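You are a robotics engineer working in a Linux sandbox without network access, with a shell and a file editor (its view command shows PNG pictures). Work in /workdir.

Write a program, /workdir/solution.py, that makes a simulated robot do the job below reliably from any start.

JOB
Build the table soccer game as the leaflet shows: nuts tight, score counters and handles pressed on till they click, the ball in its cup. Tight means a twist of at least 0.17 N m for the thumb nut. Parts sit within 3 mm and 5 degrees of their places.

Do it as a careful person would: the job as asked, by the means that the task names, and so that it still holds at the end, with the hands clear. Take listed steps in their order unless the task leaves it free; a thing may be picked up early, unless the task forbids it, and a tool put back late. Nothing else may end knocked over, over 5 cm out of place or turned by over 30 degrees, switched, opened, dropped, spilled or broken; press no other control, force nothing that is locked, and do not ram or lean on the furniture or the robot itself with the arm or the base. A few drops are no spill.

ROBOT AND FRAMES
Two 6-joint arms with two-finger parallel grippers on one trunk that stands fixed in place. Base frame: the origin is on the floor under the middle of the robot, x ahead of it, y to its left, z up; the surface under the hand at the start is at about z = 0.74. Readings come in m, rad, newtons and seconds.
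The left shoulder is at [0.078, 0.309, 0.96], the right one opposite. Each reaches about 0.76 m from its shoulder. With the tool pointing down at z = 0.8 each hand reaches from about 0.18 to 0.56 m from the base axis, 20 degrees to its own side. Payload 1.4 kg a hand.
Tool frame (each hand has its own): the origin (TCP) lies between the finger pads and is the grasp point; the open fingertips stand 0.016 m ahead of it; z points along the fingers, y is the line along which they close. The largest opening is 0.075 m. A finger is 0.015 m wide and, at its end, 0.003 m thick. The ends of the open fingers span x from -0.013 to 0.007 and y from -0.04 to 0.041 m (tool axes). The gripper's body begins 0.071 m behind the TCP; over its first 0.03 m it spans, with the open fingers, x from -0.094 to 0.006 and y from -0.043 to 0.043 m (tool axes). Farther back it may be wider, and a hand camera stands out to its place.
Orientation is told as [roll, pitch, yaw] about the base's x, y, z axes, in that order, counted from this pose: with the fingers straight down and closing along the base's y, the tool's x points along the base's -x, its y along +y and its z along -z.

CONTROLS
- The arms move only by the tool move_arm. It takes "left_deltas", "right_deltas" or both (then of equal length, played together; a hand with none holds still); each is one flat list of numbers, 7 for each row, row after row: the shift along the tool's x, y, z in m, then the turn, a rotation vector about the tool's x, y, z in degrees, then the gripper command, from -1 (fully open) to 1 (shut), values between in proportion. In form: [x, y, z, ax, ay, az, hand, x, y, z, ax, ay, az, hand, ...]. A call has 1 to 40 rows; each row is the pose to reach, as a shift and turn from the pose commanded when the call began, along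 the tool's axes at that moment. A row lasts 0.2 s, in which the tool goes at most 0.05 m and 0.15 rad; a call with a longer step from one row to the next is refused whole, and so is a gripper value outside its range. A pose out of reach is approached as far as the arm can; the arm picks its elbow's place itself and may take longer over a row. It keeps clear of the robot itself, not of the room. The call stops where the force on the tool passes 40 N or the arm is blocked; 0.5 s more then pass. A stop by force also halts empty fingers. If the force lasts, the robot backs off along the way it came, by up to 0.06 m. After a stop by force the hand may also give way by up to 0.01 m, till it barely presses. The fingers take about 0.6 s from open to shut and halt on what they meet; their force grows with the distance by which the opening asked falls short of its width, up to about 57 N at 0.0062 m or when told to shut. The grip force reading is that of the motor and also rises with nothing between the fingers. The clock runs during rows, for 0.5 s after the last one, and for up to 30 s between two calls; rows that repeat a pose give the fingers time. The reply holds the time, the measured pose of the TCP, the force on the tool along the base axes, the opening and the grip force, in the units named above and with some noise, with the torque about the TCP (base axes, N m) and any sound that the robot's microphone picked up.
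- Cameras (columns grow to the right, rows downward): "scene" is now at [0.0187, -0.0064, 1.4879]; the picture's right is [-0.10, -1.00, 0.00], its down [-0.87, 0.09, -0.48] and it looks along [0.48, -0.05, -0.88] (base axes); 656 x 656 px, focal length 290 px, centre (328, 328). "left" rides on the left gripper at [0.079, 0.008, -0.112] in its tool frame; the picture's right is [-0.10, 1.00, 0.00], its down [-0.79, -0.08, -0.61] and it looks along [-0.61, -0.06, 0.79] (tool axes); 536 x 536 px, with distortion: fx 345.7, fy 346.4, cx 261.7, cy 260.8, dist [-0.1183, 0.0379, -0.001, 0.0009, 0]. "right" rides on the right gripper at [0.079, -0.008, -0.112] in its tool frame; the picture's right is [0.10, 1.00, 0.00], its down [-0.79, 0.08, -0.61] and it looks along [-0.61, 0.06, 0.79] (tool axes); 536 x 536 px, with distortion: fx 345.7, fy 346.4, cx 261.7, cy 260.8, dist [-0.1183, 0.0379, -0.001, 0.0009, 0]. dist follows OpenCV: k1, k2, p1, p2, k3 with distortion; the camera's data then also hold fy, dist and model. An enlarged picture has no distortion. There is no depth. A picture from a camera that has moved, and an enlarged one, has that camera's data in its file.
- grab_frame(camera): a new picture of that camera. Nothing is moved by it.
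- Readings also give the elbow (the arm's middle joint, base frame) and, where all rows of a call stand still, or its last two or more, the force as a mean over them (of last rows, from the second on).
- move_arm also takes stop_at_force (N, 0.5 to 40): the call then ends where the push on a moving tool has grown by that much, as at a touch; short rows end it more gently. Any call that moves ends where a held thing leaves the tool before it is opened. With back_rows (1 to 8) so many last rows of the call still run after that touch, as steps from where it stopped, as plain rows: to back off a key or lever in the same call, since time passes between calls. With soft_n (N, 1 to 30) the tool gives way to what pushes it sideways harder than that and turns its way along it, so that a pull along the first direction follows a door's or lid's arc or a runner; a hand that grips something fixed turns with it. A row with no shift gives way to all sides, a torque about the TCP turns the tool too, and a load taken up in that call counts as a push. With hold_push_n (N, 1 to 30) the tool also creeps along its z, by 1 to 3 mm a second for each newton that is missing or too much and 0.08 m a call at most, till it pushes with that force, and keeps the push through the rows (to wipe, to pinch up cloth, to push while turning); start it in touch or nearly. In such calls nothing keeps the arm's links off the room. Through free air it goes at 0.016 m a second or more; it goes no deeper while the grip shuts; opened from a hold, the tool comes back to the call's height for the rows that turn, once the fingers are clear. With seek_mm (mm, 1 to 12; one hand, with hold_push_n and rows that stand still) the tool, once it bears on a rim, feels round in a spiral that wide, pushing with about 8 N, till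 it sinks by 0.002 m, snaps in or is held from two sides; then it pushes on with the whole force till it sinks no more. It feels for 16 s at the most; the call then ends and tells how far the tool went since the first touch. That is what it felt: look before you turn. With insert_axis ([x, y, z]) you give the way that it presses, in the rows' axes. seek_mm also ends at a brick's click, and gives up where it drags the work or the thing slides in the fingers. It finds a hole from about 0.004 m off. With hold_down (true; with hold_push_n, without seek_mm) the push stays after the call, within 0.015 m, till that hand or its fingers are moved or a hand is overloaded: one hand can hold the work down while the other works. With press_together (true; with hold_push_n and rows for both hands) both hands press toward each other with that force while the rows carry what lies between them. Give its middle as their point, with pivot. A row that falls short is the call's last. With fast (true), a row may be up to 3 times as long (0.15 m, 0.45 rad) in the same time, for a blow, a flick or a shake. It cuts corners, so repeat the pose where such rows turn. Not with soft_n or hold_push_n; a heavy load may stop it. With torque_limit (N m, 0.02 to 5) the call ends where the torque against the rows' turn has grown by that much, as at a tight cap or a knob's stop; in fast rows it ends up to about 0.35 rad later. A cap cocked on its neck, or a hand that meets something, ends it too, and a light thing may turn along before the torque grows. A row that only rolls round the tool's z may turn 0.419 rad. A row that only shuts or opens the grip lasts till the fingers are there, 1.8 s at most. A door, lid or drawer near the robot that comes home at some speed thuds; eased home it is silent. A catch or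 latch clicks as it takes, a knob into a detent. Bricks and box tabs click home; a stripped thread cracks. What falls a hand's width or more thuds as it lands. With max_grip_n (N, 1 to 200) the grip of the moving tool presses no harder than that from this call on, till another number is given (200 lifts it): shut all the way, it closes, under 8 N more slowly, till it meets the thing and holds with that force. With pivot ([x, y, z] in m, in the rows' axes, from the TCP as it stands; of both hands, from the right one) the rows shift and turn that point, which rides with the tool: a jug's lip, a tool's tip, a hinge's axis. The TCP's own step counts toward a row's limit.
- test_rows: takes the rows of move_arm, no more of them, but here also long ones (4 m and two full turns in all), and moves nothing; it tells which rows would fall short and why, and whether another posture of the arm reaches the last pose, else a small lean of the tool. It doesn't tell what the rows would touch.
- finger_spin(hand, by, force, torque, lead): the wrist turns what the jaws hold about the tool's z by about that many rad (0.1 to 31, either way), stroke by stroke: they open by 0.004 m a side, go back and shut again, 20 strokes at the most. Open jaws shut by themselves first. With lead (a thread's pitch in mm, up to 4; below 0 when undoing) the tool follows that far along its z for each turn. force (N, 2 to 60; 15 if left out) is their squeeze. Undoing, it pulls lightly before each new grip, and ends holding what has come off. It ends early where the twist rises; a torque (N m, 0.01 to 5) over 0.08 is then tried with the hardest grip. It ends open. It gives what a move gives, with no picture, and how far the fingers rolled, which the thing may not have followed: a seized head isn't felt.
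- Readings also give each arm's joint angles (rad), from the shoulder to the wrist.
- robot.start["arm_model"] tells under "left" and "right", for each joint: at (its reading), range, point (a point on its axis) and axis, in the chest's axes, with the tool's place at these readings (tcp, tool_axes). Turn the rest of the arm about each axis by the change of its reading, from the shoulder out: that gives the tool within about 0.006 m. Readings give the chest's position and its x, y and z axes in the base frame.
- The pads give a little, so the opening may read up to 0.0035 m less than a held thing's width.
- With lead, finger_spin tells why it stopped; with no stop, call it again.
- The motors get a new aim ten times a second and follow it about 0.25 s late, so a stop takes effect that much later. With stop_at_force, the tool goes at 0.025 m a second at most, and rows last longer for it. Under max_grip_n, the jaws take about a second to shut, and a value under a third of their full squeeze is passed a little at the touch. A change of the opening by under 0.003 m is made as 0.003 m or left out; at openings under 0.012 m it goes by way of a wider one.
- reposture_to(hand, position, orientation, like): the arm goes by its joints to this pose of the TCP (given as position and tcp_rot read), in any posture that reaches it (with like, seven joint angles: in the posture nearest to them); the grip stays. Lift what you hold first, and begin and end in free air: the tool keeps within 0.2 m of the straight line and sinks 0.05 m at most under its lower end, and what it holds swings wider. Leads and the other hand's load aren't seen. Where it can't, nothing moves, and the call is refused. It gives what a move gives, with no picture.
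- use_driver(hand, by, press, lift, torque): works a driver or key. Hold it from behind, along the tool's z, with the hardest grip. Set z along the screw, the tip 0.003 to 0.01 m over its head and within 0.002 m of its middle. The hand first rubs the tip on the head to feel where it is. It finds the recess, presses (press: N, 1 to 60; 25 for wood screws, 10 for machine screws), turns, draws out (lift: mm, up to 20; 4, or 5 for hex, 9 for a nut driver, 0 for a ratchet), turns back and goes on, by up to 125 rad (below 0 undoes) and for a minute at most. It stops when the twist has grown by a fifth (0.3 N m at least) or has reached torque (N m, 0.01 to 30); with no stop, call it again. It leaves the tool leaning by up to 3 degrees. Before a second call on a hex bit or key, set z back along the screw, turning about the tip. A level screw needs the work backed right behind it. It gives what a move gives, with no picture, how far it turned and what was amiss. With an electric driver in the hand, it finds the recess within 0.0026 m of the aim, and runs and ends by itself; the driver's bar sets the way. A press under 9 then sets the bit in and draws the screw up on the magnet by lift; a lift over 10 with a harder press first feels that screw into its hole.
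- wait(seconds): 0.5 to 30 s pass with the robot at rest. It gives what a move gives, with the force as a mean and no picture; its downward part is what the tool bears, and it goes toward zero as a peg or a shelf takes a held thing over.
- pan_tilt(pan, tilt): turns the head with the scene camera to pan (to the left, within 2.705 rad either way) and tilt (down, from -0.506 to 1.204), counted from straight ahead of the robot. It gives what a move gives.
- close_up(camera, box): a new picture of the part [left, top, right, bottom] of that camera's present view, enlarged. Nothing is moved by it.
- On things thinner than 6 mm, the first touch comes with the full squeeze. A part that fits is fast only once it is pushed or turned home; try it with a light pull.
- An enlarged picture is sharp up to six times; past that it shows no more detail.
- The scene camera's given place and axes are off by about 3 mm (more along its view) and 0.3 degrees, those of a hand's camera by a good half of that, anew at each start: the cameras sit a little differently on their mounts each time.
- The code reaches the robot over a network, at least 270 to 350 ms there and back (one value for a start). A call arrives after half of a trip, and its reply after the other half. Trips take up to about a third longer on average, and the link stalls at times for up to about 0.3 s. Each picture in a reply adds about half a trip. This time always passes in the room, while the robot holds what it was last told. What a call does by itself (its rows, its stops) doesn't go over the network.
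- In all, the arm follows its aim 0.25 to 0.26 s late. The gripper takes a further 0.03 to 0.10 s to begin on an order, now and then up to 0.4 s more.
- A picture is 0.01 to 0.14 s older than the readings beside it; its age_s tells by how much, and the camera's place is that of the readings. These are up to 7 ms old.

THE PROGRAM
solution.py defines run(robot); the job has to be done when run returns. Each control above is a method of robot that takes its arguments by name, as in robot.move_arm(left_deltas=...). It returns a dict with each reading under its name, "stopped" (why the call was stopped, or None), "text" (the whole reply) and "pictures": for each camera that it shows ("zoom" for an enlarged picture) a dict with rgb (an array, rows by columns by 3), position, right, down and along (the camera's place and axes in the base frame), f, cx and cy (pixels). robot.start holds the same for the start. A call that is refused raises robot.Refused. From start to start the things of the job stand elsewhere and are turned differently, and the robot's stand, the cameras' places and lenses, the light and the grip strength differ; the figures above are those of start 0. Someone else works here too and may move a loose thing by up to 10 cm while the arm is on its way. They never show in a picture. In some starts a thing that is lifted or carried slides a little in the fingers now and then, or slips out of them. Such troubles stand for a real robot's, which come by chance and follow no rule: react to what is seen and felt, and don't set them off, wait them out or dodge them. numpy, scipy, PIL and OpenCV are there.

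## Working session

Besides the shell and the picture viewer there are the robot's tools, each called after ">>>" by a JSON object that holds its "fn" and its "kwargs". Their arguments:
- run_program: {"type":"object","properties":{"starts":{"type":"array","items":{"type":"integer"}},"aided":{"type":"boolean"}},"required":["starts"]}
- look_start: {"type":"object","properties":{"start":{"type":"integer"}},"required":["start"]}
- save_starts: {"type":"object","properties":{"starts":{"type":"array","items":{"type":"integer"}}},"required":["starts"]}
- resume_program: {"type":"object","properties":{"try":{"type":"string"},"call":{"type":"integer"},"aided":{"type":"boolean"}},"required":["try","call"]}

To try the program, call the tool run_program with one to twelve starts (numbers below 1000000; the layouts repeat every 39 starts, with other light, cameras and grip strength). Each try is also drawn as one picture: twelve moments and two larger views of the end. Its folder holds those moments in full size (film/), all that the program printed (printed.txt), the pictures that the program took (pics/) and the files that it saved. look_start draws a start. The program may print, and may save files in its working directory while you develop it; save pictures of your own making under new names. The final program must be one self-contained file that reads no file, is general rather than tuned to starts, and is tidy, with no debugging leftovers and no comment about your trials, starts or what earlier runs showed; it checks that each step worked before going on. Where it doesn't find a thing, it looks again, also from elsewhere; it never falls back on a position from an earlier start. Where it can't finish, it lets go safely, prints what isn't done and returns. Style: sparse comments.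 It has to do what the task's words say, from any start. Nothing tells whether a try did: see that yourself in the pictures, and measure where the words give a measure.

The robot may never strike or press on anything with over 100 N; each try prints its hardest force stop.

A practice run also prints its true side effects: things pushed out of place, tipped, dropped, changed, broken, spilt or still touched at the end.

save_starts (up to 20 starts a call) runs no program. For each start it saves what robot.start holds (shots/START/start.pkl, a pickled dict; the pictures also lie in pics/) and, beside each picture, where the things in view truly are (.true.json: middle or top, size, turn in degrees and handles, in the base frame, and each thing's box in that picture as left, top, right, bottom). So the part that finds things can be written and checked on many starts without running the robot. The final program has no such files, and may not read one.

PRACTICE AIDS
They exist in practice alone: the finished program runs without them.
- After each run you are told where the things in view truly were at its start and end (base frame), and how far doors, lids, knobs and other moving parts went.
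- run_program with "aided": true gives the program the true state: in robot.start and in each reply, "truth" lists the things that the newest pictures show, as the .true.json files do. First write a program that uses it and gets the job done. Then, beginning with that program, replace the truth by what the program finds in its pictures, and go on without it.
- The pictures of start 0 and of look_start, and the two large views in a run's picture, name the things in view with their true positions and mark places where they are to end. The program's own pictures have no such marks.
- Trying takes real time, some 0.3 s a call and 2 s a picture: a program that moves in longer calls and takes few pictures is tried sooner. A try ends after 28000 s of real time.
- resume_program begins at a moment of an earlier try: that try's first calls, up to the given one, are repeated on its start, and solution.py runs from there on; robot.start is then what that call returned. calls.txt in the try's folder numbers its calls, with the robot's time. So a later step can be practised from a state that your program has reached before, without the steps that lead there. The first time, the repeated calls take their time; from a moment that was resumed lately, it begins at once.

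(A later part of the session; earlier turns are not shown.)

```bash
cd /workdir; cat src/j_hands.py
```

```text
# ---------------------------------------------------------------- handling things

def hollow(kind, view, T, end, others):
    """Whether the goal's side or the handle's end that faces the camera is the open one; None if it is hidden."""
    if kind is GOAL:
        P = np.array([(15 * end, y, z) for y in range(-16, 17, 2) for z in range(-18, -3)])
    else:
        P = lathe([(31 * end, r) for r in (1, 1.7, 2.4, 3, 5.5, 6.2, 7)], axis=1).reshape(-1, 3)
    P = put(T, P * MM)
    if view.shows(P, others).mean() < 0.9:
        return None
    rg, gb, light = ratios(view.sample(view.pixels(P)))
    if kind is GOAL:
        return np.median(rg + gb) > 0.2 * np.percentile(light, 90) / np.percentile(light, 20)
    return np.percentile(light[:64], 20) < 0.68 * np.median(light[64:])


class Hands(Scene):
    """Finding, taking, carrying and setting down."""

    def taken(self, *but):
        return footprint(self.bodies(*but)) | ~self.table | (self.heights > 0)

    def measure(self, thing, views, spread, T=None):
        """Fits a thing's pose. Its apparent size, which blur and shadows falsify, counts for little."""
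        T = thing.pose if T is None else T
        ray = T[:3, :3].T @ (T[:3, 3] - views[0].pose[:3, 3]) * 0.35 * MM / thing.kind.radius
        wide = spread + np.pad(np.outer(ray, ray), (0, 3))
        others = self.bodies(thing)
        found = fit(views, thing.body, T, wide, others, thing.kind.tint, 0.4)
        likeness = views[0].likeness(thing.kind, found.pose, others)
        edges, found.score = found.score, np.sqrt(found.score * min(likeness / 0.7, 1))
        found.pose = nudge(T, spread @ np.linalg.solve(wide, gap(T, found.pose)))
        log("  fit", thing.kind.name, mmd(gap(T, found.pose)), round(found.score, 2), '=', round(edges, 2), round(likeness, 2), round(found.count))
        return found

    def check(self, thing, views):
        """Whether a thing at rest shows about where it should; its pose is then corrected."""
        racked = thing.kind in RODS and thing.base is not None
        for mm in (2.5, 8):
            spread = resting(thing.pose, mm, mm * (thing.kind.yaws > 1) * min(0.04 / thing.kind.radius, 1), 1.2)
            found = self.measure(thing, views, spread + racked * loose(0, [0, 2 * mm, 0]))
            if found.score > 0.58:
                roll = gap(thing.pose, found.pose)[4] * racked
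                thing.move(nudge(found.pose, [0, 0, 0, 0, -roll, 0]), thing.base)
                return True
        return False

    def hunt(self, kind, around):
        """Searches ever farther from a point for a thing of this kind that is not yet known."""
        for radius in (0.05, 0.14, 0.3, 1.5):
            wanted = (norm(CELLS - around[:2], axis=2) < radius) & (distance_from(self.table) < 0.02) & (REACH < 0.8)
            views = []
            for arm in sorted(self.arms, key=lambda arm: norm(BASE[arm.side] - around)):
                for view in self.sweep(arm, wanted, 10, views, 0.25 if radius < 0.1 else 0.31):
                    views.append(view)
                    added = self.collect(Chart(views[-3:], self.bodies()), {kind: 1})
                    if added:
                        return added[0]
        raise Trouble(f"a {kind.name} was not found")

    def recover(self, thing):
        if thing is not self.case and not thing.fast:
            self.things.remove(thing)
            self.hunt(thing.kind, thing.pose[:3, 3])

    def find_case(self):
        case, arm = self.case, self.right
        arm.opening, best = OPEN, Fit(case.pose)
        for distance in (0.3, 0.4, 0.45):
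            self.travel(arm, arm.viewpoints(case.pose[:3, 3], distance)[0])
            view = self.look(arm)
            best = self.measure(case, [view], resting(case.pose, 8, 4))
            if best.score < 0.72:
                best = max(best, find_landmark(view, CASE), key=lambda found: found.score)
            if best.score > 0.55:
                return case.move(CASE.settled(best.pose))
        raise Trouble("the case was not found")

    def face(self, thing):
        """Looks from the side to learn which way round a goal or a handle lies."""
        axis, middle, room = int(thing.kind is HANDLE), thing.pose[:3, 3], self.room()
        yaws = np.degrees(np.arctan2(*thing.pose[1::-1, axis])) + np.array([0, -20, 20, -40, 40])
        offers = [(arm, T) for distance in (0.22, 0.3) for arm in sorted(self.arms, key=lambda arm: norm(BASE[arm.side] - middle))
                  for T in arm.viewpoints(middle, distance, (45, 55), np.r_[yaws, yaws + 180])]
        offers = ((arm, T) for arm, T in offers if room.around(hand_at(75), T) > 0.015 and self.headroom(T, hand_at(75).corners) > -0.07)
        for arm, T in itertools.islice(offers, 0, 30, 5):
            arm.opening = OPEN
            self.travel(arm, T)
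            view = self.look(arm, thing.box(0.015))
            if not self.check(thing, [view]):
                break
            end = np.sign(put(inv(thing.pose), view.pose[:3, 3])[axis])
            opened = hollow(thing.kind, view, thing.pose, end, self.bodies(thing))
            log("  face", thing.kind.name, end, opened)
            if opened is not None:
                thing.move(thing.pose @ frame(R=HALF["z"]) if opened == (end > 0) else thing.pose, thing.base)
                thing.faced = True
                return
        self.recover(thing)

    def take(self, thing, hop):
        """Grips a thing. False if it lay elsewhere than thought, so that the grip has to be chosen anew."""
        arm, planned = hop.arm, thing.pose
        arm.opening = OPEN
        self.travel(arm, arm.lifted(planned @ hop.grasp, 0.06))
        if not self.check(thing, [self.look(arm, thing.box(0.02))]):
            self.recover(thing)
            return False
        if norm(thing.box() - put(planned, put(inv(thing.pose), thing.box())), axis=1).max() > 0.008:
            return False
        arm.opening = hop.openings[0]
        play, rise = (arm.opening - hop.width) / 2, put(thing.pose, thing.body.corners)[:, 2].max() + 0.003
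        rise = max(rise - put(thing.pose @ hop.grasp, hand_at(75).corners)[:, 2].min(), 0.008)
        arm.glide(arm.lifted(thing.pose @ hop.grasp, rise + 0.009), 0.7, rest=0)
        bias = np.zeros(3)
        for _ in range(6):
            W = shifted(thing.pose @ hop.grasp, Z * rise)
            arm.peck(shifted(W, -bias), -Z)
            bias += 0.8 * (arm.pose - W)[:3, 3]
            self.check(thing, [self.look(arm, thing.box(0.01))])
            miss = gap(shifted(thing.pose @ hop.grasp, Z * rise), arm.pose)
            log("  hover", mmd(miss))
            if abs(miss[1]) < max(play - 0.002, 0.0008) and norm(miss[[0, 2]]) < 0.004:
                break
        W = thing.pose @ hop.grasp
        arm.peck(shifted(W, Z * rise - bias), -Z, rise)
        log("  at grasp", mmd(gap(W, arm.pose)))
        if arm.pose[2, 3] - W[2, 3] < 0.004:
            arm.shut(max_grip_n=thing.kind.squeeze)
            log("  width", arm.width * 1000, hop.width * 1000, mmd(gap(W, arm.pose)))
            if hop.width - 0.005 < arm.width < hop.width + 0.0035:
                slid = gap(np.eye(4), inv(arm.pose) @ W) * [1, 0, 1, 0, 1, 0]
                thing.move(arm.pose @ nudge(np.eye(4), slid) @ inv(hop.grasp), arm)
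                thing.gripped = thing.local
                return True
        self.let_go(arm, hop.openings[0])
        return False

    def let_go(self, arm, opening):
        arm.relax()
        arm.grip(opening)
        arm.glide(arm.lifted(arm.pose, 0.035), 0.4, rest=0)

    def feel(self, thing, views):
        """Measures how a thing sits in the hand."""
        arm = thing.base
        if arm.width < 0.002:
            raise Trouble(f"the {thing.kind.name} was dropped")
        pinch = inv(thing.gripped) @ frame(PAD)
        J = np.kron(np.eye(2), pinch[:3, :3])
        J[:3, 3:] = np.cross(np.eye(3), pinch[:3, 3]) @ pinch[:3, :3]
        near, far = (J @ loose([mm, 1, mm], [0.7, degrees, 1]) @ J.T for mm, degrees in ((1.5, 1.5), (5, 6)))
        found = self.measure(thing, views, near, arm.pose @ thing.gripped)
        if found.score < 0.7:
            slipped = self.measure(thing, views, far)
            if slipped.score > found.score + 0.06:
                found, thing.gripped = slipped, inv(arm.pose) @ slipped.pose
        if found.score > 0.45:
            thing.move(found.pose, arm)

    def lay(self, thing, pose, opening):
        arm = thing.base
        self.travel(arm, arm.lifted(pose @ inv(thing.local), 0.02))
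        self.feel(thing, [self.look(arm, thing.box(0.005))])
        arm.glide(shifted(pose @ inv(thing.local), -Z * 0.003), 0.25, free=False)
        log("  laid", mmd(gap(pose, thing.pose)))
        thing.move(thing.kind.settled(thing.pose))
        self.let_go(arm, opening)

    def put_down(self, thing):
        """Lays the thing in a hand on a free spot nearby."""
        arm, room = thing.base, self.room(thing)
        placed, _, costs = free_spots(thing.kind, self.taken(thing))
        W = placed @ inv(thing.local)
        costs = costs + tilt_of(W) / 20 + 3 * norm((W - arm.pose)[:, :3, 3], axis=1)
        for i in np.argsort(costs):
            if arm.slack(W[i]) > 0.05 and roomy(arm.side, W[i]) and underside(W[i], arm.hand) > 0:
                opening = widest(room, W[i], arm.width)[0]
                if opening:
                    return self.lay(thing, placed[i], opening)
        raise Trouble(f"there is no room for the {thing.kind.name}")

    def regroup(self):
        """Frees the hands after a mishap, and looks for what may have moved."""
        for arm in self.arms:
            thing = self.load(arm)
            if thing is None:
                self.let_go(arm, arm.opening)
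            elif arm.holding():
                self.put_down(thing)
            else:
                self.recover(thing)
        self.find_case()

    def haul(self, arm, poses, force):
        """Drags what the hand bears on; what the load holds back is added to the commands."""
        arm.ramp(arm.aim + arm.effort(arm.q, force))
        for T in poses:
            if not arm.ramp(arm.reading_for(T) + arm.aim - arm.q, 3):
                break
        arm.relax()

    def fetch(self, thing):
        """Drags a thing that no hand can grip where it lies."""
        fixed = footprint([(t.body, t.pose) for t in self.things if t.kind in (CASE, RACK, RING)]) | (distance_from(self.table) > 0.02)
        plan = tow(self.arms, self.room(thing), thing, fixed, self.taken(thing))
        if plan is None:
            return False
        (arm, W, shift), planned = plan, thing.pose
        log("tow", thing.kind.name, arm.side, W[:3, 3] * 1000, tilt_of(W).round(), shift * 1000)
        arm.opening = 0
        self.travel(arm, arm.lifted(W, 0.03))
        self.check(thing, [self.look(arm, thing.box(0.02))])
        W = shifted(W, (thing.pose - planned)[:3, 3])
        arm.glide(shifted(W, -Z * MM), 0.2, free=False)
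        aims = arm.bear(arm.line(W, shifted(W, shift), 0.2), 2 * unit(shift) - 5 * Z)
        arm.ramp(aims[0], 6)
        arm.send(aims + aims[-1:])
        log("  towed", mmd(gap(shifted(W, shift), arm.pose)))
        thing.move(shifted(thing.pose, (arm.pose - W)[:3, 3] * [1, 1, 0]))
        self.let_go(arm, 0)
        self.recover(thing)
        return True

    # ------------------------------------------------------------ fitting parts into the case

    def sight(self, arm, thing):
        """Measures the case, and a thing in the hand, in the same pictures."""
        views = [self.look(arm), self.look(arm, thing.box(0.02))]
        for mm in (1.5, 8):
            found = self.measure(self.case, views, loose(mm, [0.4, 0.4, mm / 3]))
            if found.score > 0.72:
                self.case.move(found.pose)
                break
        if found.score < 0.4 and views[0].shows(put(self.case.pose, CASE.dots)).mean() > 0.25:
            raise Trouble("the case is not where it was")
        if thing.base is arm:
            self.feel(thing, views[::-1])
        return views

    def enter(self, thing, seat, local):
        """Lines the thing in the hand up with a seat, and pecks at it till it has found its way in."""
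        def peck(aside, depth):
            W = shifted(self.case.pose @ local, aside) @ inv(thing.local)
            arm.peck(shifted(W, -bias), way, depth)
            miss = (arm.pose - W)[:3, 3]
            bias[:] += 0.7 * (miss - way * (miss @ way) * (depth > 0))
            self.sight(arm, thing)
            off = (thing.pose - self.case.pose @ local)[:3, 3]
            log("  peck", round(depth * 1000), "sunk", round((off @ way + seat.depth) * 1000, 1), "track", miss * 1000, "off", mmd(gap(self.case.pose @ local, thing.pose)))
            return off @ way + seat.depth, norm(np.cross(off, way))

        arm, bias, way = thing.base, np.zeros(3), self.case.pose[:3, :3] @ seat.way
        self.sight(arm, thing)
        for _ in range(3):
            if peck(-way * (seat.depth + 0.003), 0)[1] < 0.002:
                break
        for attempt in range(12):
            aside = seat.play * np.clip(attempt / 2 - 1, 0, 1) * turn(way * 2.4 * attempt) @ self.case.pose[:3, 0]
            sunk, astray = peck(aside - way * seat.depth, seat.catch + 0.003)
            if sunk > seat.catch and astray < 0.0025:
                return True
        return False

    def slide(self, thing, local, way):
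        """Slides the thing in the hand on to its place, and shakes it where it sticks. False if it stays stuck."""
        arm, bias = thing.base, np.zeros(3)
        for attempt in range(5):
            W = self.case.pose @ local @ inv(thing.local)
            aims = arm.leading(arm.line(arm.pose, shifted(W, -bias), 0.12))
            push = arm.effort(arm.q, way * (attempt + 1) * (0.7 - 0.6 * way[2]))
            shake = [RUN_UP * 0.3 * attempt * np.array([1, 0, 0, 0, 1, 1]) * s for s in (1, 1, -1, -1, 1, 1, -1, -1, 0) if attempt > 1]
            arm.send(aims + [aims[-1] + push + s for s in shake + [0, 0]])
            if (W - arm.pose)[:3, 3] @ way > 0.0012:
                self.sight(arm, thing)
            miss = (thing.pose - self.case.pose @ local)[:3, 3]
            log("  slide", round(-miss @ way * 1000, 1), mmd(gap(self.case.pose @ local, thing.pose)))
            if -miss @ way < 0.0012 + 0.0003 * attempt:
                return True
            bias += 0.7 * (miss - way * (miss @ way))
        return False

    def press(self, loads, limit):
        """Pushes ever harder with each arm along its way, up to a limit. True once something clicks."""
        starts, first = {arm: arm.pose for arm in loads}, next(iter(loads))
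        clicks = first.clicks
        for force in np.r_[1, 2, 4, np.arange(6, limit, 3), limit, limit]:
            moved = np.array([(arm.pose - starts[arm])[:3, 3] for arm in loads])
            ways = np.array(list(loads.values()))
            if first.clicks > clicks or norm(np.cross(moved, ways), axis=1).max() > 0.012 or norm(moved, axis=1).max() > 0.03:
                break
            closed = np.mean(np.sum(moved * ways, 1))
            postures = {arm: arm.reading_for(shifted(starts[arm], way * closed)) for arm, way in loads.items()}
            aims = {arm: q + arm.effort(q, loads[arm] * force) for arm, q in postures.items()}
            rows = 2 + int(max(np.abs(aim - arm.aim).max() for arm, aim in aims.items()) / 0.03)
            if not drive({arm: [*np.linspace(arm.aim, aim, rows + 1)[1:], aim] for arm, aim in aims.items()}):
                break
            log("  press", round(force, 1), [((arm.pose - starts[arm])[:3, 3] * 1000, arm.reply[arm.side + "_contact_force"]) for arm in loads])
        else:
            if first.clicks == clicks and len(loads) == 1 and limit < 30:
                first.send([first.aim] * 15, hold_push_n=30)
                first.anchor()
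        drive({arm: list(np.linspace(arm.aim, arm.q, 7)[1:]) for arm in loads})
        return first.clicks > clicks
```

```bash
cd /workdir; cat src/k_job.py
```

```text
# ---------------------------------------------------------------- the job

class Seat:
    """A part's place in the case, and how far (mm and degrees) the part may be off it.

    The part slides in along the way by the depth, and counts as entered from the catch on. The hand leans
    no more than the lean there, and may let go higher by one of the rises.
    """

    def __init__(self, name, kind, place, yaw, depth, catch, leeway, way=-Z, lean=35, rises=(0,)):
        self.name, self.kind, self.way, self.lean = name, kind, way, lean
        self.depth, self.catch, self.play, self.leeway = depth * MM, catch * MM, 1.5 * MM, np.array(leeway, float)
        self.local = frame(np.array(place) * MM + Z * FEET * MM, turn(Z * rad(yaw)))
        self.ends = np.array([shifted(self.local, Z * rise * MM) @ S for rise in rises for S in kind.twins])
        self.costs = np.repeat(rises, len(kind.twins)) / 3
        self.thing, self.done = None, False


def slot(kind, x, yaw):
    return Seat(kind.name, kind, (x, 0, 50), yaw, 7, 4.5, (2.5, 15, 2.5, 2, 60, 2))


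def handle_seat(rod):
    """The handle's place with the rod pushed to its stop."""
    x, outward = rod.local[0, 3] / MM, round(rod.local[1, 1])
    seat = Seat(f"handle of the {rod.name}", HANDLE, (x, 146 * outward, 50), 90 - 90 * outward, 20.5, 4, (3, 6, 3, 5, 60, 5), -Y * outward, 10)
    seat.rod = rod
    return seat


def between(A, B, t):
    return frame(A[:3, 3] + t * (B[:3, 3] - A[:3, 3]), A[:3, :3] @ turn(t * rotvec(A[:3, :3].T @ B[:3, :3])))


def near_end_first(T):
    return T @ frame(R=HALF["z"]) if T[0, 0] < 0 else T


def for_fitting(T):
    """How badly the case stands for the right arm to reach both its ends, and the left arm its slots."""
    T = near_end_first(T)
    P = put(T, [(-0.132, 0.089, 0), (-0.154, 0, 0), (-0.132, -0.089, 0), (0.154, 0, 0), (0.132, 0.089, 0), (0.132, -0.089, 0)])
    reach = norm(P[:, :2] - BASE["right"][:2], axis=1)
    excess = (reach.max() - 0.51) / 0.008, (0.19 - reach.min()) / 0.01, (0.246 - P[:3, 0].min()) / 0.005, (-0.23 - T[1, 3]) / 0.015
    return np.exp(excess).sum() + 6 * (yaw_of(T) - 0.25) ** 2


def for_pressing(T):
    """How badly the case stands for an arm to push hard at either side."""
    T = near_end_first(T)
    return ((T[0, 3] - 0.375) / 0.02) ** 2 + ((T[1, 3] + 0.05) / 0.05) ** 2 + (yaw_of(T) / rad(4) + 0.5) ** 2


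def for_the_ball(T):
    """How badly the case stands for a hand to reach the cup with its body clear of the end wall."""
    x, y, yaw = (0.46, -0.03, 10) if T[0, 0] > 0 else (0.35, -0.24, 195)
    return ((T[0, 3] - x) / 0.02) ** 2 + ((T[1, 3] - y) / 0.04) ** 2 + (wrap(yaw_of(T) - rad(yaw)) / rad(10)) ** 2


class Job(Hands):
    def __init__(self, robot):
        super().__init__(robot)
        self.purpose = self.stand = None
        self.lay_out()

    def lay_out(self):
        self.goals = [Seat("goal", GOAL, (x, 0, 30), yaw, 44, 3.5, (3, 2.5, 2.5, 4, 4, 4)) for x, yaw in ((-154.3, 180), (154.3, 0))]
        self.rods = [slot(RODS[2], -100, 0), slot(RODS[3], 34, 0), slot(RODS[0], -34, 180), slot(RODS[1], 100, 180)]
        self.rails = [Seat("side rail", RAIL, (0, y, 60), 0, 24, 4, (2.5, 2.5, 2.5, 5, 1, 1)) for y in (89, -89)]
        self.nuts = [Seat("thumb nut", NUT, (x, y, 78), 0, 6, 3.5, (2.5, 2.5, 4, 8, 8, 360)) for x in (-132, 132) for y in (89, -89)]
        self.counters = [Seat(kind.name, kind, (x, 0, 55.5), 0, 7, 3.5, (2.5, 2.5, 2.5, 3, 5, 3), lean=16) for kind, x in zip(COUNTERS, (-144, 144))]
        self.handles = [handle_seat(rod) for rod in self.rods]
        self.cup = [Seat("ball", BALL, (*CUP, 43.5), 0, 0, -1.5, (3, 3, 4, 360, 360, 360), lean=50, rises=range(0, 17, 4))]

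    def seats(self):
        return self.goals + self.rods + self.rails + self.nuts + self.counters + self.handles + self.cup

    def loose_parts(self, kind=None):
        seated = [seat.thing for seat in self.seats()]
        return [t for t in self.things if t not in seated and t.kind in (*LOOSE, *RODS) and kind in (None, t.kind)]

    def build(self):
        self.survey()
        checkpoint(self, True)
        for seat in self.seats():
            self.complete(seat)

    def complete(self, seat):
        for attempt in range(6):
            try:
                if attempt:
                    self.regroup()
                self.bring_case({HANDLE: for_pressing, BALL: for_the_ball}.get(seat.kind, for_fitting))
                if seat.thing is None:
                    self.mount(seat)
                if seat.kind is NUT:
                    self.screw(seat)
                if seat.kind is HANDLE:
                    self.clamp(seat)
                    self.centre(seat)
                seat.done = True
                log("DONE", seat.name)
                checkpoint(self)
                return
            except Trouble as trouble:
                log("TROUBLE", trouble)
                print(f"{seat.name}: {trouble}")
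        raise Trouble(f"the {seat.name} could not be fitted")

    # ------------------------------------------------------------ moving the case

    def barred(self, T):
        """The cells that must be free for the case, with all that is on it, to be dragged to a pose and used there."""
        parts = [self.case] + [seat.thing for seat in self.seats() if seat.thing]
        parts = [(part.body, inv(self.case.pose) @ part.pose) for part in parts]
        swept = footprint([(body, between(self.case.pose, T, t) @ local) for body, local in parts for t in np.linspace(0, 1, 9)])
        return (distance_from(swept) < 0.01) | (distance_from(footprint([(CASE.body, T)])) < 0.02)

    def in_the_way(self, barred):
        return [t for t in [*self.loose_parts(), self.rack] if t.base is None and barred[cells(put(t.pose, t.body.p))].any()]

    def choose_stand(self, purpose):
        """Where the case should stand for a purpose: on the table, and with little to clear away."""
        start, offers, inland = self.case.pose, [], distance_from(self.table)
        for x, y, yaw in itertools.product(np.arange(0.31, 0.48, 0.005), np.arange(-0.3, 0.05, 0.01), rad(range(-60, 61, 3))):
            T = flat(x, y, yaw + np.pi * (start[0, 0] < 0))
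            overhang = inland[cells(put(T, box(-130, 130, -75, 75, 0, 0)[0] * MM))].max()
            way = norm((T - start)[:2, 3]) + 0.3 * abs(wrap(yaw_of(T) - yaw_of(start)))
            offers.append((purpose(T) + (overhang / 0.01) ** 2 + 2 * way, T))
        best = np.inf, start
        for cost, T in sorted(offers, key=lambda offer: offer[0])[:600]:
            if cost < best[0]:
                cost += sum({RING: 30, RACK: 100, RAIL: 1.5}.get(t.kind, 0.7) for t in self.in_the_way(self.barred(T)))
                best = min(best, (cost, T), key=lambda offer: offer[0])
        log("stand", best[0], best[1][:2, 3] * 1000, np.degrees(yaw_of(best[1])))
        return best[1]

    def bring_case(self, purpose):
        case = self.case
        if purpose is not self.purpose:
            self.purpose, self.stand = purpose, self.choose_stand(purpose)
        for _ in range(5):
            off = gap(self.stand, case.pose)
            if purpose(case.pose) < purpose(self.stand) + 1.5 and norm(off[:2]) < 0.03 or norm(off[:2]) + 0.15 * abs(off[5]) < 0.006:
                return
            self.clear(self.barred(self.stand))
            hop = route(self.arms, self.room(case), case, (self.stand[None], [0]), lean=25)
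            if hop is None:
                raise Trouble("the case cannot be gripped")
            if self.take(case, hop):
                start, off = case.pose, gap(case.pose, self.stand)
                steps = int(norm(off[:2]) / 0.015 + abs(off[5]) / 0.06) + 1
                poses = [shifted(between(start, self.stand, min(t / steps, 1)), Z * MM) @ inv(case.local) for t in range(1, steps + 3)]
                self.haul(hop.arm, poses, 3 * unit((poses[0] - hop.arm.pose)[:3, 3]))
                case.move(CASE.settled(case.pose))
                self.let_go(hop.arm, hop.openings[1])
            self.find_case()
            log("case off", mmd(gap(self.stand, case.pose)), purpose(case.pose), purpose(self.stand))

    def clear(self, barred):
        for _ in range(30):
            in_way = [thing for thing in self.in_the_way(barred) if thing.kind not in (RING, RACK)]
            if not in_way:
                return
            for thing in in_way:
                placed, _, costs = free_spots(thing.kind, self.taken(thing) | barred)
                hop = route(self.arms, self.room(thing), thing, (placed, costs + 4 * norm(placed[:, :3, 3] - BASE["right"], axis=1)))
                if hop:
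                    if self.take(thing, hop):
                        self.lay(thing, hop.pose, hop.openings[1])
                    break
            else:
                if not any(self.fetch(thing) for thing in in_way):
                    break
        raise Trouble("the way for the case could not be cleared")

    # ------------------------------------------------------------ putting parts in their places

    def stopovers(self, thing):
        """Where a thing may be set down on its way: a rod in the empty slots, the rest on the table."""
        if thing.kind not in RODS:
            return [], free_spots(thing.kind, self.taken(thing))
        used = [t.local[0, 3] / MM for t in self.things if t.kind in RODS and t.base is self.case and t is not thing]
        slots = [slot(thing.kind, x, yaw) for x in SLOTS for yaw in (0, 180) if all(abs(x - u) > 10 for u in used)]
        poses = self.case.pose @ np.array([seat.local for seat in slots])
        return slots, (poses, poses, np.ones(len(slots)))

    def mount(self, seat):
        """Brings a part of the right kind to its seat, in as many carries as it takes."""
        for _ in range(16):
            parts, offers = self.loose_parts(seat.kind) or [self.hunt(seat.kind, self.case.pose[:3, 3])], []
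            for thing in parts:
                slots, stops = self.stopovers(thing)
                hop = route(self.arms, self.room(thing), thing, (CASE.settled(self.case.pose) @ seat.ends, seat.costs), stops, seat.lean)
                if hop:
                    offers.append((hop, thing, slots))
            if not offers:
                if not any(self.fetch(thing) for thing in parts if thing.base is None):
                    raise Trouble("it cannot be brought to its place")
                continue
            hop, thing, slots = min(offers, key=lambda offer: offer[0].cost)
            if not thing.faced:
                self.face(thing)
            elif not self.take(thing, hop):
                continue
            elif hop.stop < 0:
                if self.insert(thing, seat, hop):
                    seat.thing = thing
                    return
            elif slots:
                self.insert(thing, slots[hop.stop], hop)
            else:
                self.lay(thing, hop.pose, hop.openings[1])
        raise Trouble("it does not stay in its place")

    def insert(self, thing, seat, hop):
        """Puts the thing in the hand into a seat and lets go. True if it then shows there."""
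        arm, way = hop.arm, self.case.pose[:3, :3] @ seat.way
        local = min(seat.ends, key=lambda local: norm(gap(self.case.pose @ local, hop.pose)))
        before = shifted(self.case.pose @ local @ inv(thing.local), -way * (seat.depth + 0.012 + 0.025 * (seat.kind is HANDLE)))
        self.travel(arm, arm.lifted(before, 0))
        home = self.enter(thing, seat, local) and (seat.kind is BALL or self.slide(thing, local, way))
        if home and seat.kind in COUNTERS:
            home = self.press({arm: way}, min(arm.strength(arm.pose, way), 36))
        if not home:
            arm.glide(arm.lifted(before, 0), 0.3)
            raise Trouble("it did not go in")
        thing.move(thing.pose, self.case)
        self.let_go(arm, hop.openings[1])
        return self.seated(thing, seat, self.sight(arm, thing)) or seat.kind in COUNTERS

    def seated(self, thing, seat, views):
        """Measures a part that should lie in a seat, and tells whether it does."""
        local = min((seat.local @ S for S in seat.kind.twins), key=lambda local: norm(gap(self.case.pose @ local, thing.pose)))
        spread = np.minimum(seat.leeway, 12) * 0.6
        found, *wider = (self.measure(thing, views[::-1], loose(k * spread[:3], k * spread[3:]), self.case.pose @ local) for k in (1, 3))
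        found = max(found, *wider, key=lambda fit: fit.score + 0.06 * (fit is found))
        thing.move(found.pose, self.case)
        off = gap(local, thing.local)
        log("seated", seat.name, mmd(off), round(found.score, 2))
        return found.score > 0.45 and np.all(np.abs(np.r_[off[:3] / MM, np.degrees(off[3:])]) < seat.leeway)

    def inspect(self, seat):
        """Looks at a seat from above."""
        middle = put(self.case.pose, seat.local[:3, 3])
        arm = min(self.arms, key=lambda arm: norm(BASE[arm.side] - middle) + 0.3 * norm(arm.pose[:3, 3] - middle))
        arm.opening = OPEN
        self.travel(arm, arm.viewpoints(middle, 0.27)[0])
        return self.seated(seat.thing, seat, self.sight(arm, seat.thing))

    # ------------------------------------------------------------ nuts and handles

    def screw(self, seat):
        """Turns a nut down stroke by stroke, till the wrist lags by the twist that it meets."""
        nut, home = seat.thing, shifted(seat.local, -Z * 0.006)
        arm, poses = stroke(self.arms, self.room(nut), put(self.case.pose, home[:3, 3]))
        if arm is None:
            raise Trouble("it cannot be turned")
        log("stroke", arm.side, len(poses) * 6, tilt_of(poses[0]).round())
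        height, squeeze, lags = (nut.local - home)[2, 3], 25, [0.8]
        arm.opening = 0.042
        self.travel(arm, arm.lifted(frame(nut.pose[:3, 3]) @ poses[0], 0.025))
        for count in range(45):
            W = frame(put(self.case.pose, home[:3, 3] + Z * np.clip(height, 0, 0.006))) @ poses
            path = [arm.reading_for(T) for T in W]
            if count:
                arm.follow(arm.paced([arm.q] + path[::-1], 2.4), fast=True)
            else:
                arm.glide(W[0], 0.25)
            miss = gap(W[0], arm.pose)
            arm.shut(max_grip_n=squeeze)
            width, lag = arm.width, 0
            if 0.02 < width < 0.028:
                aims = arm.bear(arm.paced(path, 1.6), -2 * Z)
                if arm.send(aims + aims[-1:] * 2, fast=True):
                    lag = np.degrees(arm.q - arm.aim)[5]
            arm.relax()
            arm.grip(0.042)
            if not arm.exact:
                raise Trouble("a stroke was cut short")
            found = self.measure(nut, self.sight(arm, nut)[::-1], loose([1, 1, 2], [1, 1, 0]), self.case.pose @ shifted(home, Z * height))
            nut.move(found.pose, self.case)
            height = (nut.local - home)[2, 3]
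            twist = rad(lag - min(np.median(lags), 1.2)) * STIFFNESS[5]
            log("  stroke", count, "miss", miss[:3] * 1000, "width %.1f lag %.2f twist %.2f squeeze %d height %.1f score %.2f" % (width * 1000, lag, twist, squeeze, height * 1000, found.score))
            if found.score < 0.4 and not lag:
                seat.thing = None
                raise Trouble("it came off")
            if twist > 0.24 and height < 0.0025:
                return
            if twist > 0.1 or count > 14:
                squeeze = min(squeeze + 8, 57)
            elif lag:
                lags.append(lag)
        raise Trouble("it does not get tight")

    def clamp(self, seat):
        """Squeezes a handle onto its rod between the shut fingers of both hands."""
        if seat.thing.fast:
            return
        rod, x, outward = seat.rod.thing, seat.local[0, 3], -seat.way[1]
        rod.move(self.case.pose @ shifted(seat.rod.local, seat.way * 0.012), self.case)
        faces = [((x, -0.098 * outward, 0.0645), -seat.way), (put(seat.thing.local, Y * 0.031), seat.way)]
        loads, limit, room = {}, 38, self.room()
        for point, way in faces:
            way = self.case.pose[:3, :3] @ way
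            arm = self.left if way[1] < 0 else self.right
            T, force = poke(arm, room, put(self.case.pose, point), way)
            if T is None:
                raise Trouble("it cannot be pressed")
            local, bias = inv(self.case.pose) @ T, np.zeros(3)
            arm.opening = 0
            self.travel(arm, shifted(T, -0.02 * way), alone=not loads)
            self.sight(arm, seat.thing)
            for _ in range(5):
                T = shifted(self.case.pose @ local, -0.003 * way)
                arm.peck(shifted(T, -bias), way)
                miss = (arm.pose - T)[:3, 3]
                bias += 0.8 * miss
                log("  poke", arm.side, round(force), miss * 1000)
                if norm(miss) < 0.002:
                    break
            loads[arm], limit = way, min(limit, force)
        seat.thing.fast = self.press(loads, limit)
        for arm, way in loads.items():
            arm.glide(shifted(arm.pose, -0.015 * way), 0.4, rest=0)
        if not seat.thing.fast:
            raise Trouble("it did not click")

    def centre(self, seat):
        """Draws a rod back to the middle by its handle, which also shows that the handle holds."""
        handle, rod = seat.thing, seat.rod.thing
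        for _ in range(5):
            handle.move(rod.pose @ frame(Y * 0.1575), rod)
            if abs(rod.local[1, 3]) < 0.002:
                return
            shift = -rod.local[1, 3] * self.case.pose[:3, 1]
            hop = route(self.arms, self.room(handle), handle, (shifted(handle.pose, shift)[None], [0]), lean=25)
            if hop and self.take(handle, hop):
                hop.arm.glide(shifted(hop.arm.pose, shift), 0.1, free=False)
                handle.move(handle.pose, self.case)
                self.let_go(hop.arm, hop.openings[1])
            self.inspect(seat.rod)
```

```bash
cd /workdir; for f in build.py rec.py ck.py x3.py go.py x7.py sub.py env.py lg.sh fv.py t4.py; do echo "### $f"; cat dev/$f; done; ls runs | tail -12; ls runs/040_start1 | head -30; df -h /workdir | tail -1
```

```text
### build.py
import sys,glob
src=''.join(open(f).read() for f in sorted(glob.glob('/workdir/src/*.py')))
for f in sys.argv[1:]: src+=open(f'/workdir/dev/{f}.py').read()
open('/workdir/solution.py','w').write(src)
compile(src,'solution.py','exec')
print(len(src.splitlines()),'lines')
### rec.py


# ======================== dev recorder
import pickle, time as _time, traceback
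np.set_printoptions(precision=2, suppress=True, linewidth=190)


class Tape:
    def __init__(s, robot):
        s.r, s.start, s.Refused, s.n, s.t = robot, robot.start, robot.Refused, 0, 0.0
        s.f = getattr(robot, 'replay', False) is not True; s.k = 0
        s.keep('start', {}, robot.start); _TAPE[0] = s

    def keep(s, name, k, r, rgb=False):
        if s.f:
            if isinstance(r, dict):
                r = dict(r, pictures={c: {a: b for a, b in p.items() if a != 'rgb' or rgb} for c, p in r.get('pictures', {}).items()})
            with open(f'tape{s.k // 150:02d}.pkl', 'ab') as f: pickle.dump((name, k, r), f)
            s.k += 1

    def __getattr__(s, name):
        def call(**k):
            try:
                r = getattr(s.r, name)(**k)
            except s.Refused as e:
                s.keep(name, k, str(e)); log('REFUSED', name, e); raise
            s.n += 1; s.t = r.get('time', s.t); s.keep(name, k, r)
            if r.get('stopped'): log('STOPPED', name, r['stopped'])
            if 'out of reach' in r.get('text', ''): log([l for l in r['text'].split('\n') if 'out of reach' in l])
            for key in r:
                if 'sound' in key or 'heard' in key: log(key, r[key])
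            return r
        return call


def mmd(g): return np.r_[np.asarray(g[:3]) * 1000, np.degrees(g[3:])]
def truth(r, name): return [t for t in r.get('truth', []) if name in t['name']]
_TAPE = [None]
def log(*a):
    t = _TAPE[0]
    if t is not None and t.f:
        with open('log.txt', 'a') as f: print(f'[{t.n} {t.t:.0f}s]', *a, file=f)
    else: print(*a)
### ck.py


# ======================== dev checkpoints
import os, sys
def _named():
    g = globals(); out = {}
    for k in [*LOOSE, *RODS, CASE, RACK]: out['K' + k.name] = k; out['B' + k.name] = k.body
    out['KFULL'] = FULL_RACK; out['BFULL'] = FULL_RACK.body
    for n in ('Thing', 'Scene', 'Arm', 'Calibration', 'View', 'Body', 'Hands', 'Planner', 'Job', 'Seat', 'Hop', 'for_fitting', 'for_pressing', 'for_the_ball'):
        if n in g: out['C' + n] = g[n]
    return out
def save_state(S, name, album=False):
    ids = {id(v): k for k, v in _named().items()}; ids[id(S.left.robot)] = 'robot'
    class P(pickle.Pickler):
        def persistent_id(s, o): return ids.get(id(o))
    keep = S.album
    if not album: S.album = []
    with open(name, 'wb') as f: P(f).dump(S.__dict__)
    S.album = keep
def load_state(S, robot, name):
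    names = dict(_named(), robot=robot)
    class U(pickle.Unpickler):
        def persistent_load(s, k): return names[k]
    S.__dict__.update(U(open(name, 'rb')).load()); return S
def checkpoint(S, album=False):
    t = _TAPE[0]
    try: save_state(S, f'state{t.n:04d}.pkl', album); log('CHECKPOINT', t.n)
    except Exception as e: log('CHECKPOINT FAILED', e)


_measure = Hands.measure
def _logged_measure(self, thing, views, spread, T=None):
    T0 = thing.pose if T is None else T
    found = _measure(self, thing, views, spread, T)
    t = _TAPE[0]
    if t is not None and t.f:
        vs = []
        for v in views:
            new = not hasattr(v, 'vid')
            if new: v.vid = (t.n, id(v))
            vs.append(dict(vid=v.vid, pose=v.pose, f=v.f, centre=v.centre, width=v.arm.width, tool=v.arm.pose_at(v.q),
                           jpg=cv2.imencode('.jpg', v.image[..., ::-1], [1, 96])[1] if new else None))
        with open('fits.pkl', 'ab') as f:
            pickle.dump(dict(n=t.n, kind=thing.kind.name, views=vs, T0=T0, spread=spread, pose=found.pose, score=found.score,
                             others=[(o.kind.name, o.pose) for o in self.things if o is not thing]), f)
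    return found
Hands.measure = _logged_measure
### x3.py
def run(robot):
    robot = Tape(robot)
    S = Job(robot)
    try:
        S.build()
        for arm in S.arms: S.park(arm)
        log('ALL DONE')
    except Exception:
        log(traceback.format_exc()); print(traceback.format_exc()[-400:]); checkpoint(S)
### go.py
# go.py STATEFILE 'code' : builds a resume program
import sys,subprocess
open('/workdir/dev/_cfg.py','w').write(f"FROM={sys.argv[1]!r}\nTODO={sys.argv[2]!r}\n")
subprocess.run(['python3','/workdir/dev/build.py','rec','ck','_cfg','x7'])
### x7.py
def run(robot):
    robot = Tape(robot)
    S = load_state(Job.__new__(Job), robot, '/workdir/runs/' + FROM)
    robot.n = int(FROM[-8:-4])
    old = {k: [s.thing for s in v] for k, v in S.__dict__.items() if isinstance(v, list) and v and isinstance(v[0], Seat)}
    S.lay_out()
    for k, v in old.items():
        for seat, thing in zip(getattr(S, k), v): seat.thing = thing
    try:
        exec(TODO, dict(globals(), S=S, L=S.left, R=S.right, robot=robot))
    except Exception:
        log(traceback.format_exc()); print(traceback.format_exc()[-600:])
### sub.py
def sub(p,*pairs):
    p='/workdir/src/'+p; s=open(p).read()
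    for a,b in zip(pairs[::2],pairs[1::2]):
        assert s.count(a)==1,(p,a,s.count(a)); s=s.replace(a,b)
    open(p,'w').write(s)
def between(p,a,b,new):
    p='/workdir/src/'+p; s=open(p).read(); assert s.count(a)==1,(a,s.count(a)); i=s.index(a); j=s.index(b,i+1) if b else len(s)
    open(p,'w').write(s[:i]+new+s[j:])
### env.py
import sys,glob,json,pickle,os,time
sys.path.insert(0,'/workdir/dev')
from PIL import Image
from mont import mont
for _f in sorted(glob.glob('/workdir/src/*.py'))+['/workdir/dev/rec.py','/workdir/dev/ck.py']: exec(compile(open(_f).read(),_f,'exec'))
def tape(d):
    out=[]
    for g in sorted(glob.glob(d+'/tape*.pkl')):
        f=open(g,'rb')
        while True:
            try: out.append(pickle.load(f))
            except Exception: break
    for c,p in out[0][2]['pictures'].items():
        if os.path.exists(f'{d}/pics/000_{c}.png'): p['rgb']=np.array(Image.open(f'{d}/pics/000_{c}.png').convert('RGB'))
    pics=iter(sorted((p for p in glob.glob(d+'/pics/*_zoom.png')),key=lambda p:int(os.path.basename(p).split('_')[0])))
    for name,k,r in out:
        if name=='close_up' and isinstance(r,dict): r['pictures']['zoom']['file']=next(pics,None)
    return out
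def rgb(p): return dict(p,rgb=np.array(Image.open(p['file']).convert('RGB')))
class End(BaseException): pass
class Replay:
    replay=True
    class Refused(Exception): pass
    def __init__(s,d,stop=None): s.T=tape(d); s.start=s.T[0][2]; s.i=0; s.stop=stop; s.warned=False
    def __getattr__(s,name):
        def call(**k):
            s.i+=1
            if s.i>=len(s.T) or s.i==s.stop: raise End()
            n,k0,r=s.T[s.i]
            if n!=name: print('DIVERGED at',s.i,n,name); raise End()
            if isinstance(r,str): raise s.Refused(r)
            if n=='close_up': r=dict(r,pictures={'zoom':rgb(r['pictures']['zoom'])})
            return r
        return call
def draw(view,items,k=1):
    im=cv2.resize(view.image,None,fx=k,fy=k,interpolation=cv2.INTER_CUBIC)
    for n,(B,T) in enumerate(items):
        i,_=B.seen(put(inv(T),view.pose[:3,3])); i=i[put(inv(view.pose)@T,B.p[i])[:,2]>0.02]
        a=(view.pixels(put(T,B.p[i]-B.dir[i]*B.length[i,None]*.3))+.5)*k-.5; b=(view.pixels(put(T,B.p[i]+B.dir[i]*B.length[i,None]*.3))+.5)*k-.5
        for p,q in zip(a,b):
            if np.abs(np.r_[p,q]).max()<5000: cv2.line(im,tuple((p*16).astype(int)),tuple((q*16).astype(int)),[(0,255,255),(255,0,255),(255,255,0)][n%3],1,cv2.LINE_AA,4)
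    return im
class Fake:
    replay=True
    class Refused(Exception): pass
    def __init__(s,start): s.start=start
def state(f,cls=None):
    cls=cls or globals().get('Job',Scene); return load_state(cls.__new__(cls),Fake(None),f if f[0]=='/' else '/workdir/runs/'+f)
def up(m,k=1.2): return cv2.resize(np.ascontiguousarray(np.uint8(np.clip(m,0,255))[::-1,::-1]),None,fx=k,fy=k)
def topview(S,k=1.2):
    im=np.zeros(GRID+(3,)); im[S.table]=(90,80,60); im[...,0]+=S.heights*650
    for t in S.things: im[footprint([(t.body,t.pose)])]={CASE:(0,120,0),RACK:(120,90,0),GOAL:(255,255,255),RAIL:(200,0,200),NUT:(0,255,255),HANDLE:(0,0,0),BALL:(255,200,0),RING:(150,150,150)}.get(t.kind,(255,60,60) if 'red' in t.kind.name else (60,60,255))
    return up(im,k)
KINDS={k.name:k for k in (*LOOSE,*RODS,CASE,RACK)}
def fits(run):
    out=[]; jp={}; f=open(f'/workdir/runs/{run}/fits.pkl','rb')
    while True:
        try: r=pickle.load(f)
        except Exception: return out
        for v in r['views']: v['jpg']=jp.setdefault(v['vid'],v['jpg'])
        out.append(r)
def mkview(d):
    v=View.__new__(View); v.image=np.ascontiguousarray(cv2.imdecode(d['jpg'],1)[...,::-1]); v.pose,v.f,v.centre=d['pose'],d['f'],d['centre']; v.size=np.array(v.image.shape[1::-1])
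    v.screens=[(hand_at(round(d['width']/MM),False),inv(v.pose)@d['tool'],2*MM)]; return v
### lg.sh
#!/bin/bash
# lg.sh [run] [width] : log of the newest (or given) run without the fits
d=$(ls -d /workdir/runs/${1}*_start* | tail -1); echo $d; grep -v "  fit " $d/log.txt | cut -c1-${2:-170}
### fv.py
# fv.py RUN size n[:kind[:view]] ... : overlays of logged fits (cyan result)
from env import *
F=fits(sys.argv[1]); ims=[]
for a in sys.argv[3:]:
    a=a.split(':')+['','']; rs=[r for r in F if r['n']==int(a[0])]
    r=[r for r in rs if a[1] in r['kind']][-1]; v=mkview(r['views'][int(a[2] or 0)])
    items=[(KINDS[r['kind']].body,r['pose'])]+[(CASE.body,q['pose']) for q in rs if q['kind']=='case' and r['kind']!='case'][-1:]
    im=draw(v,items,1.5); cv2.putText(im,f"{r['n']} {r['score']:.2f}",(5,25),0,.9,(255,255,0),2); ims.append(im)
mont(ims,max(1,1560//int(sys.argv[2])),int(sys.argv[2]))
### t4.py
from t import *
seat=S.cup[0]
for rev,As,ys,xs in ((0,(5,15,25,40,-35,-50),(0,-0.05,-.1),(.4,.42,.44,.46)),(180,(-30,-10,10,30,50),(-0.1,-0.2,-.27),(.35,.375,.40))):
  for a in As:
    for y in ys:
      row=[]
      for x in xs:
        T=flat(x,y,rad(a+rev)); virtual(T,seat); row.append('%.3f:'%put(T,(*np.array(CUP)*MM,0))[0]+best(seat,S.arms,.012))
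      print(rev,a,y,*row)
035_start8
036_start8
037_start8
038_start8
039_start0
039_start1
039_start15
039_start8
040_start0
040_start1
040_start15
040_start8
calls.txt
film.png
fits.pkl
log.txt
printed.txt
solution.py
state0170.pkl
state0201.pkl
state0240.pkl
state0275.pkl
state0332.pkl
state0393.pkl
state0416.pkl
state0459.pkl
state0594.pkl
state0743.pkl
state1043.pkl
state1179.pkl
state1367.pkl
tape00.pkl
tape01.pkl
tape02.pkl
tape03.pkl
tape04.pkl
tape05.pkl
tape06.pkl
tape07.pkl
tape08.pkl
tape09.pkl
/dev/vda        252G  2.5G   79G   3% /
```

View /workdir/start0/pics/000_scene.png

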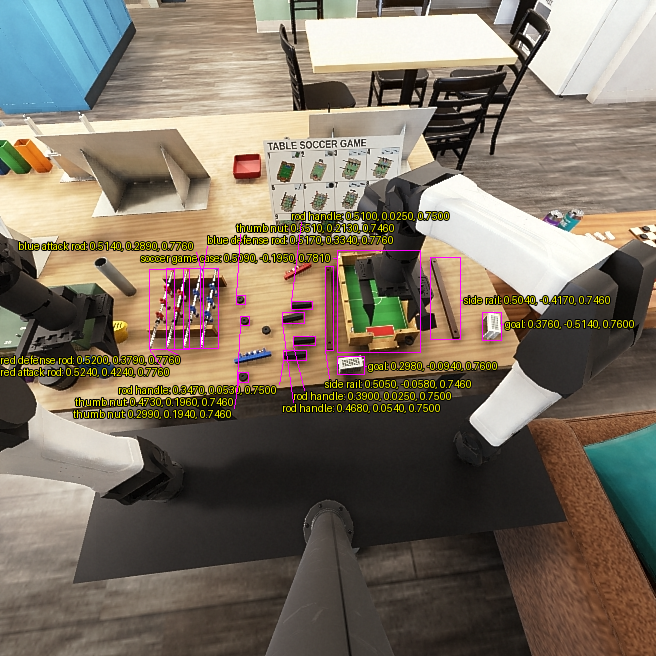

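```bash
cd /workdir; grep -E "DONE|TROUBLE|stand|route|tow|case off|STOPPED|REFUSED|seated|stroke [lr]" runs/040_start1/log.txt | cut -c1-150 | head -120
```

```text
[67 149s] stand 5.401849545662294 [ 400. -170.] 12.0
[67 149s] route goal 1 hops 3.6 right 12 checks [ 310. -375.] tilts 0.0 0.0
[82 200s] route ball 1 hops 3.8 right 56 checks [ 445. -345.] tilts 0.0 0.0
[97 235s] route goal 1 hops 3.9 right 10 checks [ 385. -360.] tilts 0.0 0.0
[112 272s] route case 1 hops 2.1 right 4 checks [ 400. -170.] tilts 0.0 0.0
[142 330s] case off [-2.92 -0.57  0.    0.    0.    0.43] 2.6205586789926514 2.945255320586992
[142 330s] route goal 2 hops 4.2 right 8 checks [ 295. -375.] tilts 0.0 0.0
[142 330s] route goal 1 hops 2.0 right 4 checks [ 246.58 -204.39] tilts 0.0 0.0
[144 336s] route goal 2 hops 4.2 right 8 checks [ 295. -375.] tilts 0.0 0.0
[144 336s] route goal 1 hops 3.0 right 12 checks [ 246.58 -204.39] tilts 25.0 25.0
[170 389s] seated goal [ 0.2   0.06  0.31  0.22 -0.09  0.05] 0.78
[170 389s] DONE goal
[170 389s] route goal 1 hops 2.4 right 4 checks [ 551.32 -138.52] tilts 0.0 0.0
[172 396s] route goal 1 hops 2.4 right 4 checks [ 551.32 -138.52] tilts 0.0 0.0
[201 453s] seated goal [-0.87  0.93  0.25  0.83  0.79 -0.87] 0.81
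[201 453s] DONE goal
[201 453s] route red defense rod 1 hops 2.8 left 4 checks [ 303.03 -191.88] tilts 15.0 15.0
[240 532s] seated red defense rod [ 0.69  0.11  0.43 -0.05 -3.29  0.01] 0.77
[240 532s] DONE red defense rod
[240 532s] route red attack rod 1 hops 3.8 left 4 checks [ 434.33 -164.35] tilts 25.0 25.0
[275 603s] seated red attack rod [ 0.96  0.47 -0.58 -0.13 -2.5   0.25] 0.85
[275 603s] DONE red attack rod
[275 603s] route blue attack rod 2 hops 6.5 left 8 checks [ 368.71 -178.14] tilts 15.0 15.0
[304 661s] seated blue attack rod [ 1.01  2.3  -0.13 -0.28 -1.72  0.28] 0.87
[304 661s] route blue attack rod 1 hops 2.2 right 4 checks [ 367.89 -179.12] tilts 2.0 0.0
[332 722s] seated blue attack rod [ 0.31 -1.41 -1.64  1.12  9.02  0.21] 0.77
[332 722s] DONE blue attack rod
[332 722s] route blue defense rod 2 hops 8.1 left 8 checks [ 498.37 -149.48] tilts 35.0 35.0
[359 779s] seated blue defense rod [ 1.08  0.82  0.66  0.36 -2.82  0.53] 0.79
[359 779s] route blue defense rod 1 hops 2.4 right 4 checks [ 501.65 -150.64] tilts 3.0 0.0
[393 853s] seated blue defense rod [ 0.4  -2.88 -0.92 -0.71 -5.39 -0.1 ] 0.85
[393 853s] DONE blue defense rod
[393 853s] route side rail 1 hops 2.3 left 6 checks [380.21 -85.69] tilts 7.0 7.0
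[393 853s] route side rail 1 hops 2.0 right 6 checks [380.21 -85.69] tilts 0.0 0.0
[416 899s] seated side rail [-0.    0.6  -0.2  -0.35 -0.14  0.27] 0.85
[416 899s] DONE side rail
[416 899s] route side rail 2 hops 7.0 left 16 checks [340. 240.] tilts 0.0 0.0
[431 936s] route side rail 1 hops 4.0 right 12 checks [ 418.14 -258.43] tilts 15.0 15.0
[459 992s] seated side rail [-0.81 -0.58 -0.19  0.84 -0.02  0.15] 0.6
[459 992s] DONE side rail
[459 992s] route thumb nut 1 hops 2.1 left 50 checks [ 251.88 -112.08] tilts 0.0 0.0
[459 992s] route thumb nut 1 hops 2.0 left 50 checks [ 251.88 -112.08] tilts 0.0 0.0
[459 992s] route thumb nut 1 hops 2.0 left 50 checks [ 251.88 -112.08] tilts 0.0 0.0
[459 992s] route thumb nut 1 hops 4.2 left 52 checks [ 251.88 -112.08] tilts 35.0 35.0
[500 1070s] seated thumb nut [ 0.14 -0.24  0.41 -0.58  1.02 -4.84] 0.78
[500 1070s] stroke left 228 14.0
[594 1256s] DONE thumb nut
[594 1256s] route thumb nut 2 hops 4.3 left 54 checks [325. 165.] tilts 0.0 0.0
[594 1256s] route thumb nut 1 hops 4.2 right 50 checks [ 294.09 -283.88] tilts 35.0 35.0
[594 1256s] route thumb nut 2 hops 6.4 left 58 checks [325. 165.] tilts 35.0 35.0
[613 1308s] TROUBLE the case is not where it was
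[626 1335s] route thumb nut 2 hops 4.3 left 54 checks [325. 165.] tilts 0.0 0.0
[626 1335s] route thumb nut 1 hops 2.0 right 52 checks [ 291.27 -283.27] tilts 0.0 0.0
[626 1335s] route thumb nut 2 hops 6.4 left 60 checks [325. 165.] tilts 35.0 35.0
[649 1383s] seated thumb nut [ 0.34  0.26  0.49  1.26 -2.71  7.33] 0.72
[649 1383s] stroke right 246 0.0
[743 1576s] DONE thumb nut
[743 1576s] route case 1 hops 2.9 right 96 checks [ 400. -170.] tilts 15.0 15.0
[762 1621s] case off [ 1.13  0.81  0.    0.    0.   -0.54] 3.195336174821414 2.945255320586992
[762 1621s] route thumb nut 1 hops 3.4 left 50 checks [512.63 -55.53] tilts 25.0 25.0
[762 1621s] route thumb nut 1 hops 4.2 left 52 checks [512.63 -55.53] tilts 35.0 35.0
[795 1684s] seated thumb nut [-0.6  -2.07  0.26 -0.43  1.67 -2.83] 0.73
[795 1684s] stroke right 120 14.0
[954 1954s] STOPPED move_arm stopped in row 11 (right hand): the held thing left the tool; the commanded pose is now the measured one
[956 1957s] TROUBLE a stroke was cut short
[966 1970s] stroke right 150 14.0
[971 1986s] STOPPED move_arm stopped in row 9 (right hand): the held thing left the tool; the commanded pose is now the measured one
[973 1988s] TROUBLE a stroke was cut short
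[989 2011s] stroke right 150 14.0
[994 2025s] STOPPED move_arm stopped in row 10 (right hand): the held thing left the tool; the commanded pose is now the measured one
[996 2028s] TROUBLE a stroke was cut short
[1006 2042s] stroke right 156 14.0
[1011 2057s] STOPPED move_arm stopped in row 10 (right hand): the held thing left the tool; the commanded pose is now the measured one
[1013 2060s] TROUBLE a stroke was cut short
[1026 2078s] stroke right 156 14.0
[1043 2112s] DONE thumb nut
[1043 2112s] route thumb nut 2 hops 6.4 left 60 checks [325. 165.] tilts 35.0 35.0
[1058 2152s] route thumb nut 1 hops 2.3 right 50 checks [ 550.13 -228.2 ] tilts 7.0 7.0
[1088 2211s] seated thumb nut [-0.11 -0.37  0.71 -3.2   0.88  5.  ] 0.74
[1088 2211s] stroke right 234 7.0
[1179 2396s] DONE thumb nut
[1179 2396s] route red score counter 2 hops 10.9 left 10 checks [370. 270.] tilts 38.0 32.0
[1195 2437s] route red score counter 2 hops 10.9 left 10 checks [370. 270.] tilts 38.0 32.0
[1209 2468s] route red score counter 1 hops 2.8 left 6 checks [ 262.29 -196.6 ] tilts 15.0 15.0
[1253 2552s] TROUBLE it did not go in
[1267 2579s] route red score counter 1 hops 2.7 left 6 checks [ 259.18 -195.86] tilts 15.0 15.0
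[1307 2655s] TROUBLE it did not go in
[1321 2681s] route red score counter 1 hops 2.7 left 6 checks [ 259.1  -195.74] tilts 15.0 15.0
[1361 2756s] TROUBLE it did not go in
[1363 2758s] TROUBLE there is no room for the red score counter
[1365 2760s] TROUBLE there is no room for the red score counter
[1367 2762s] TROUBLE there is no room for the red score counter
```

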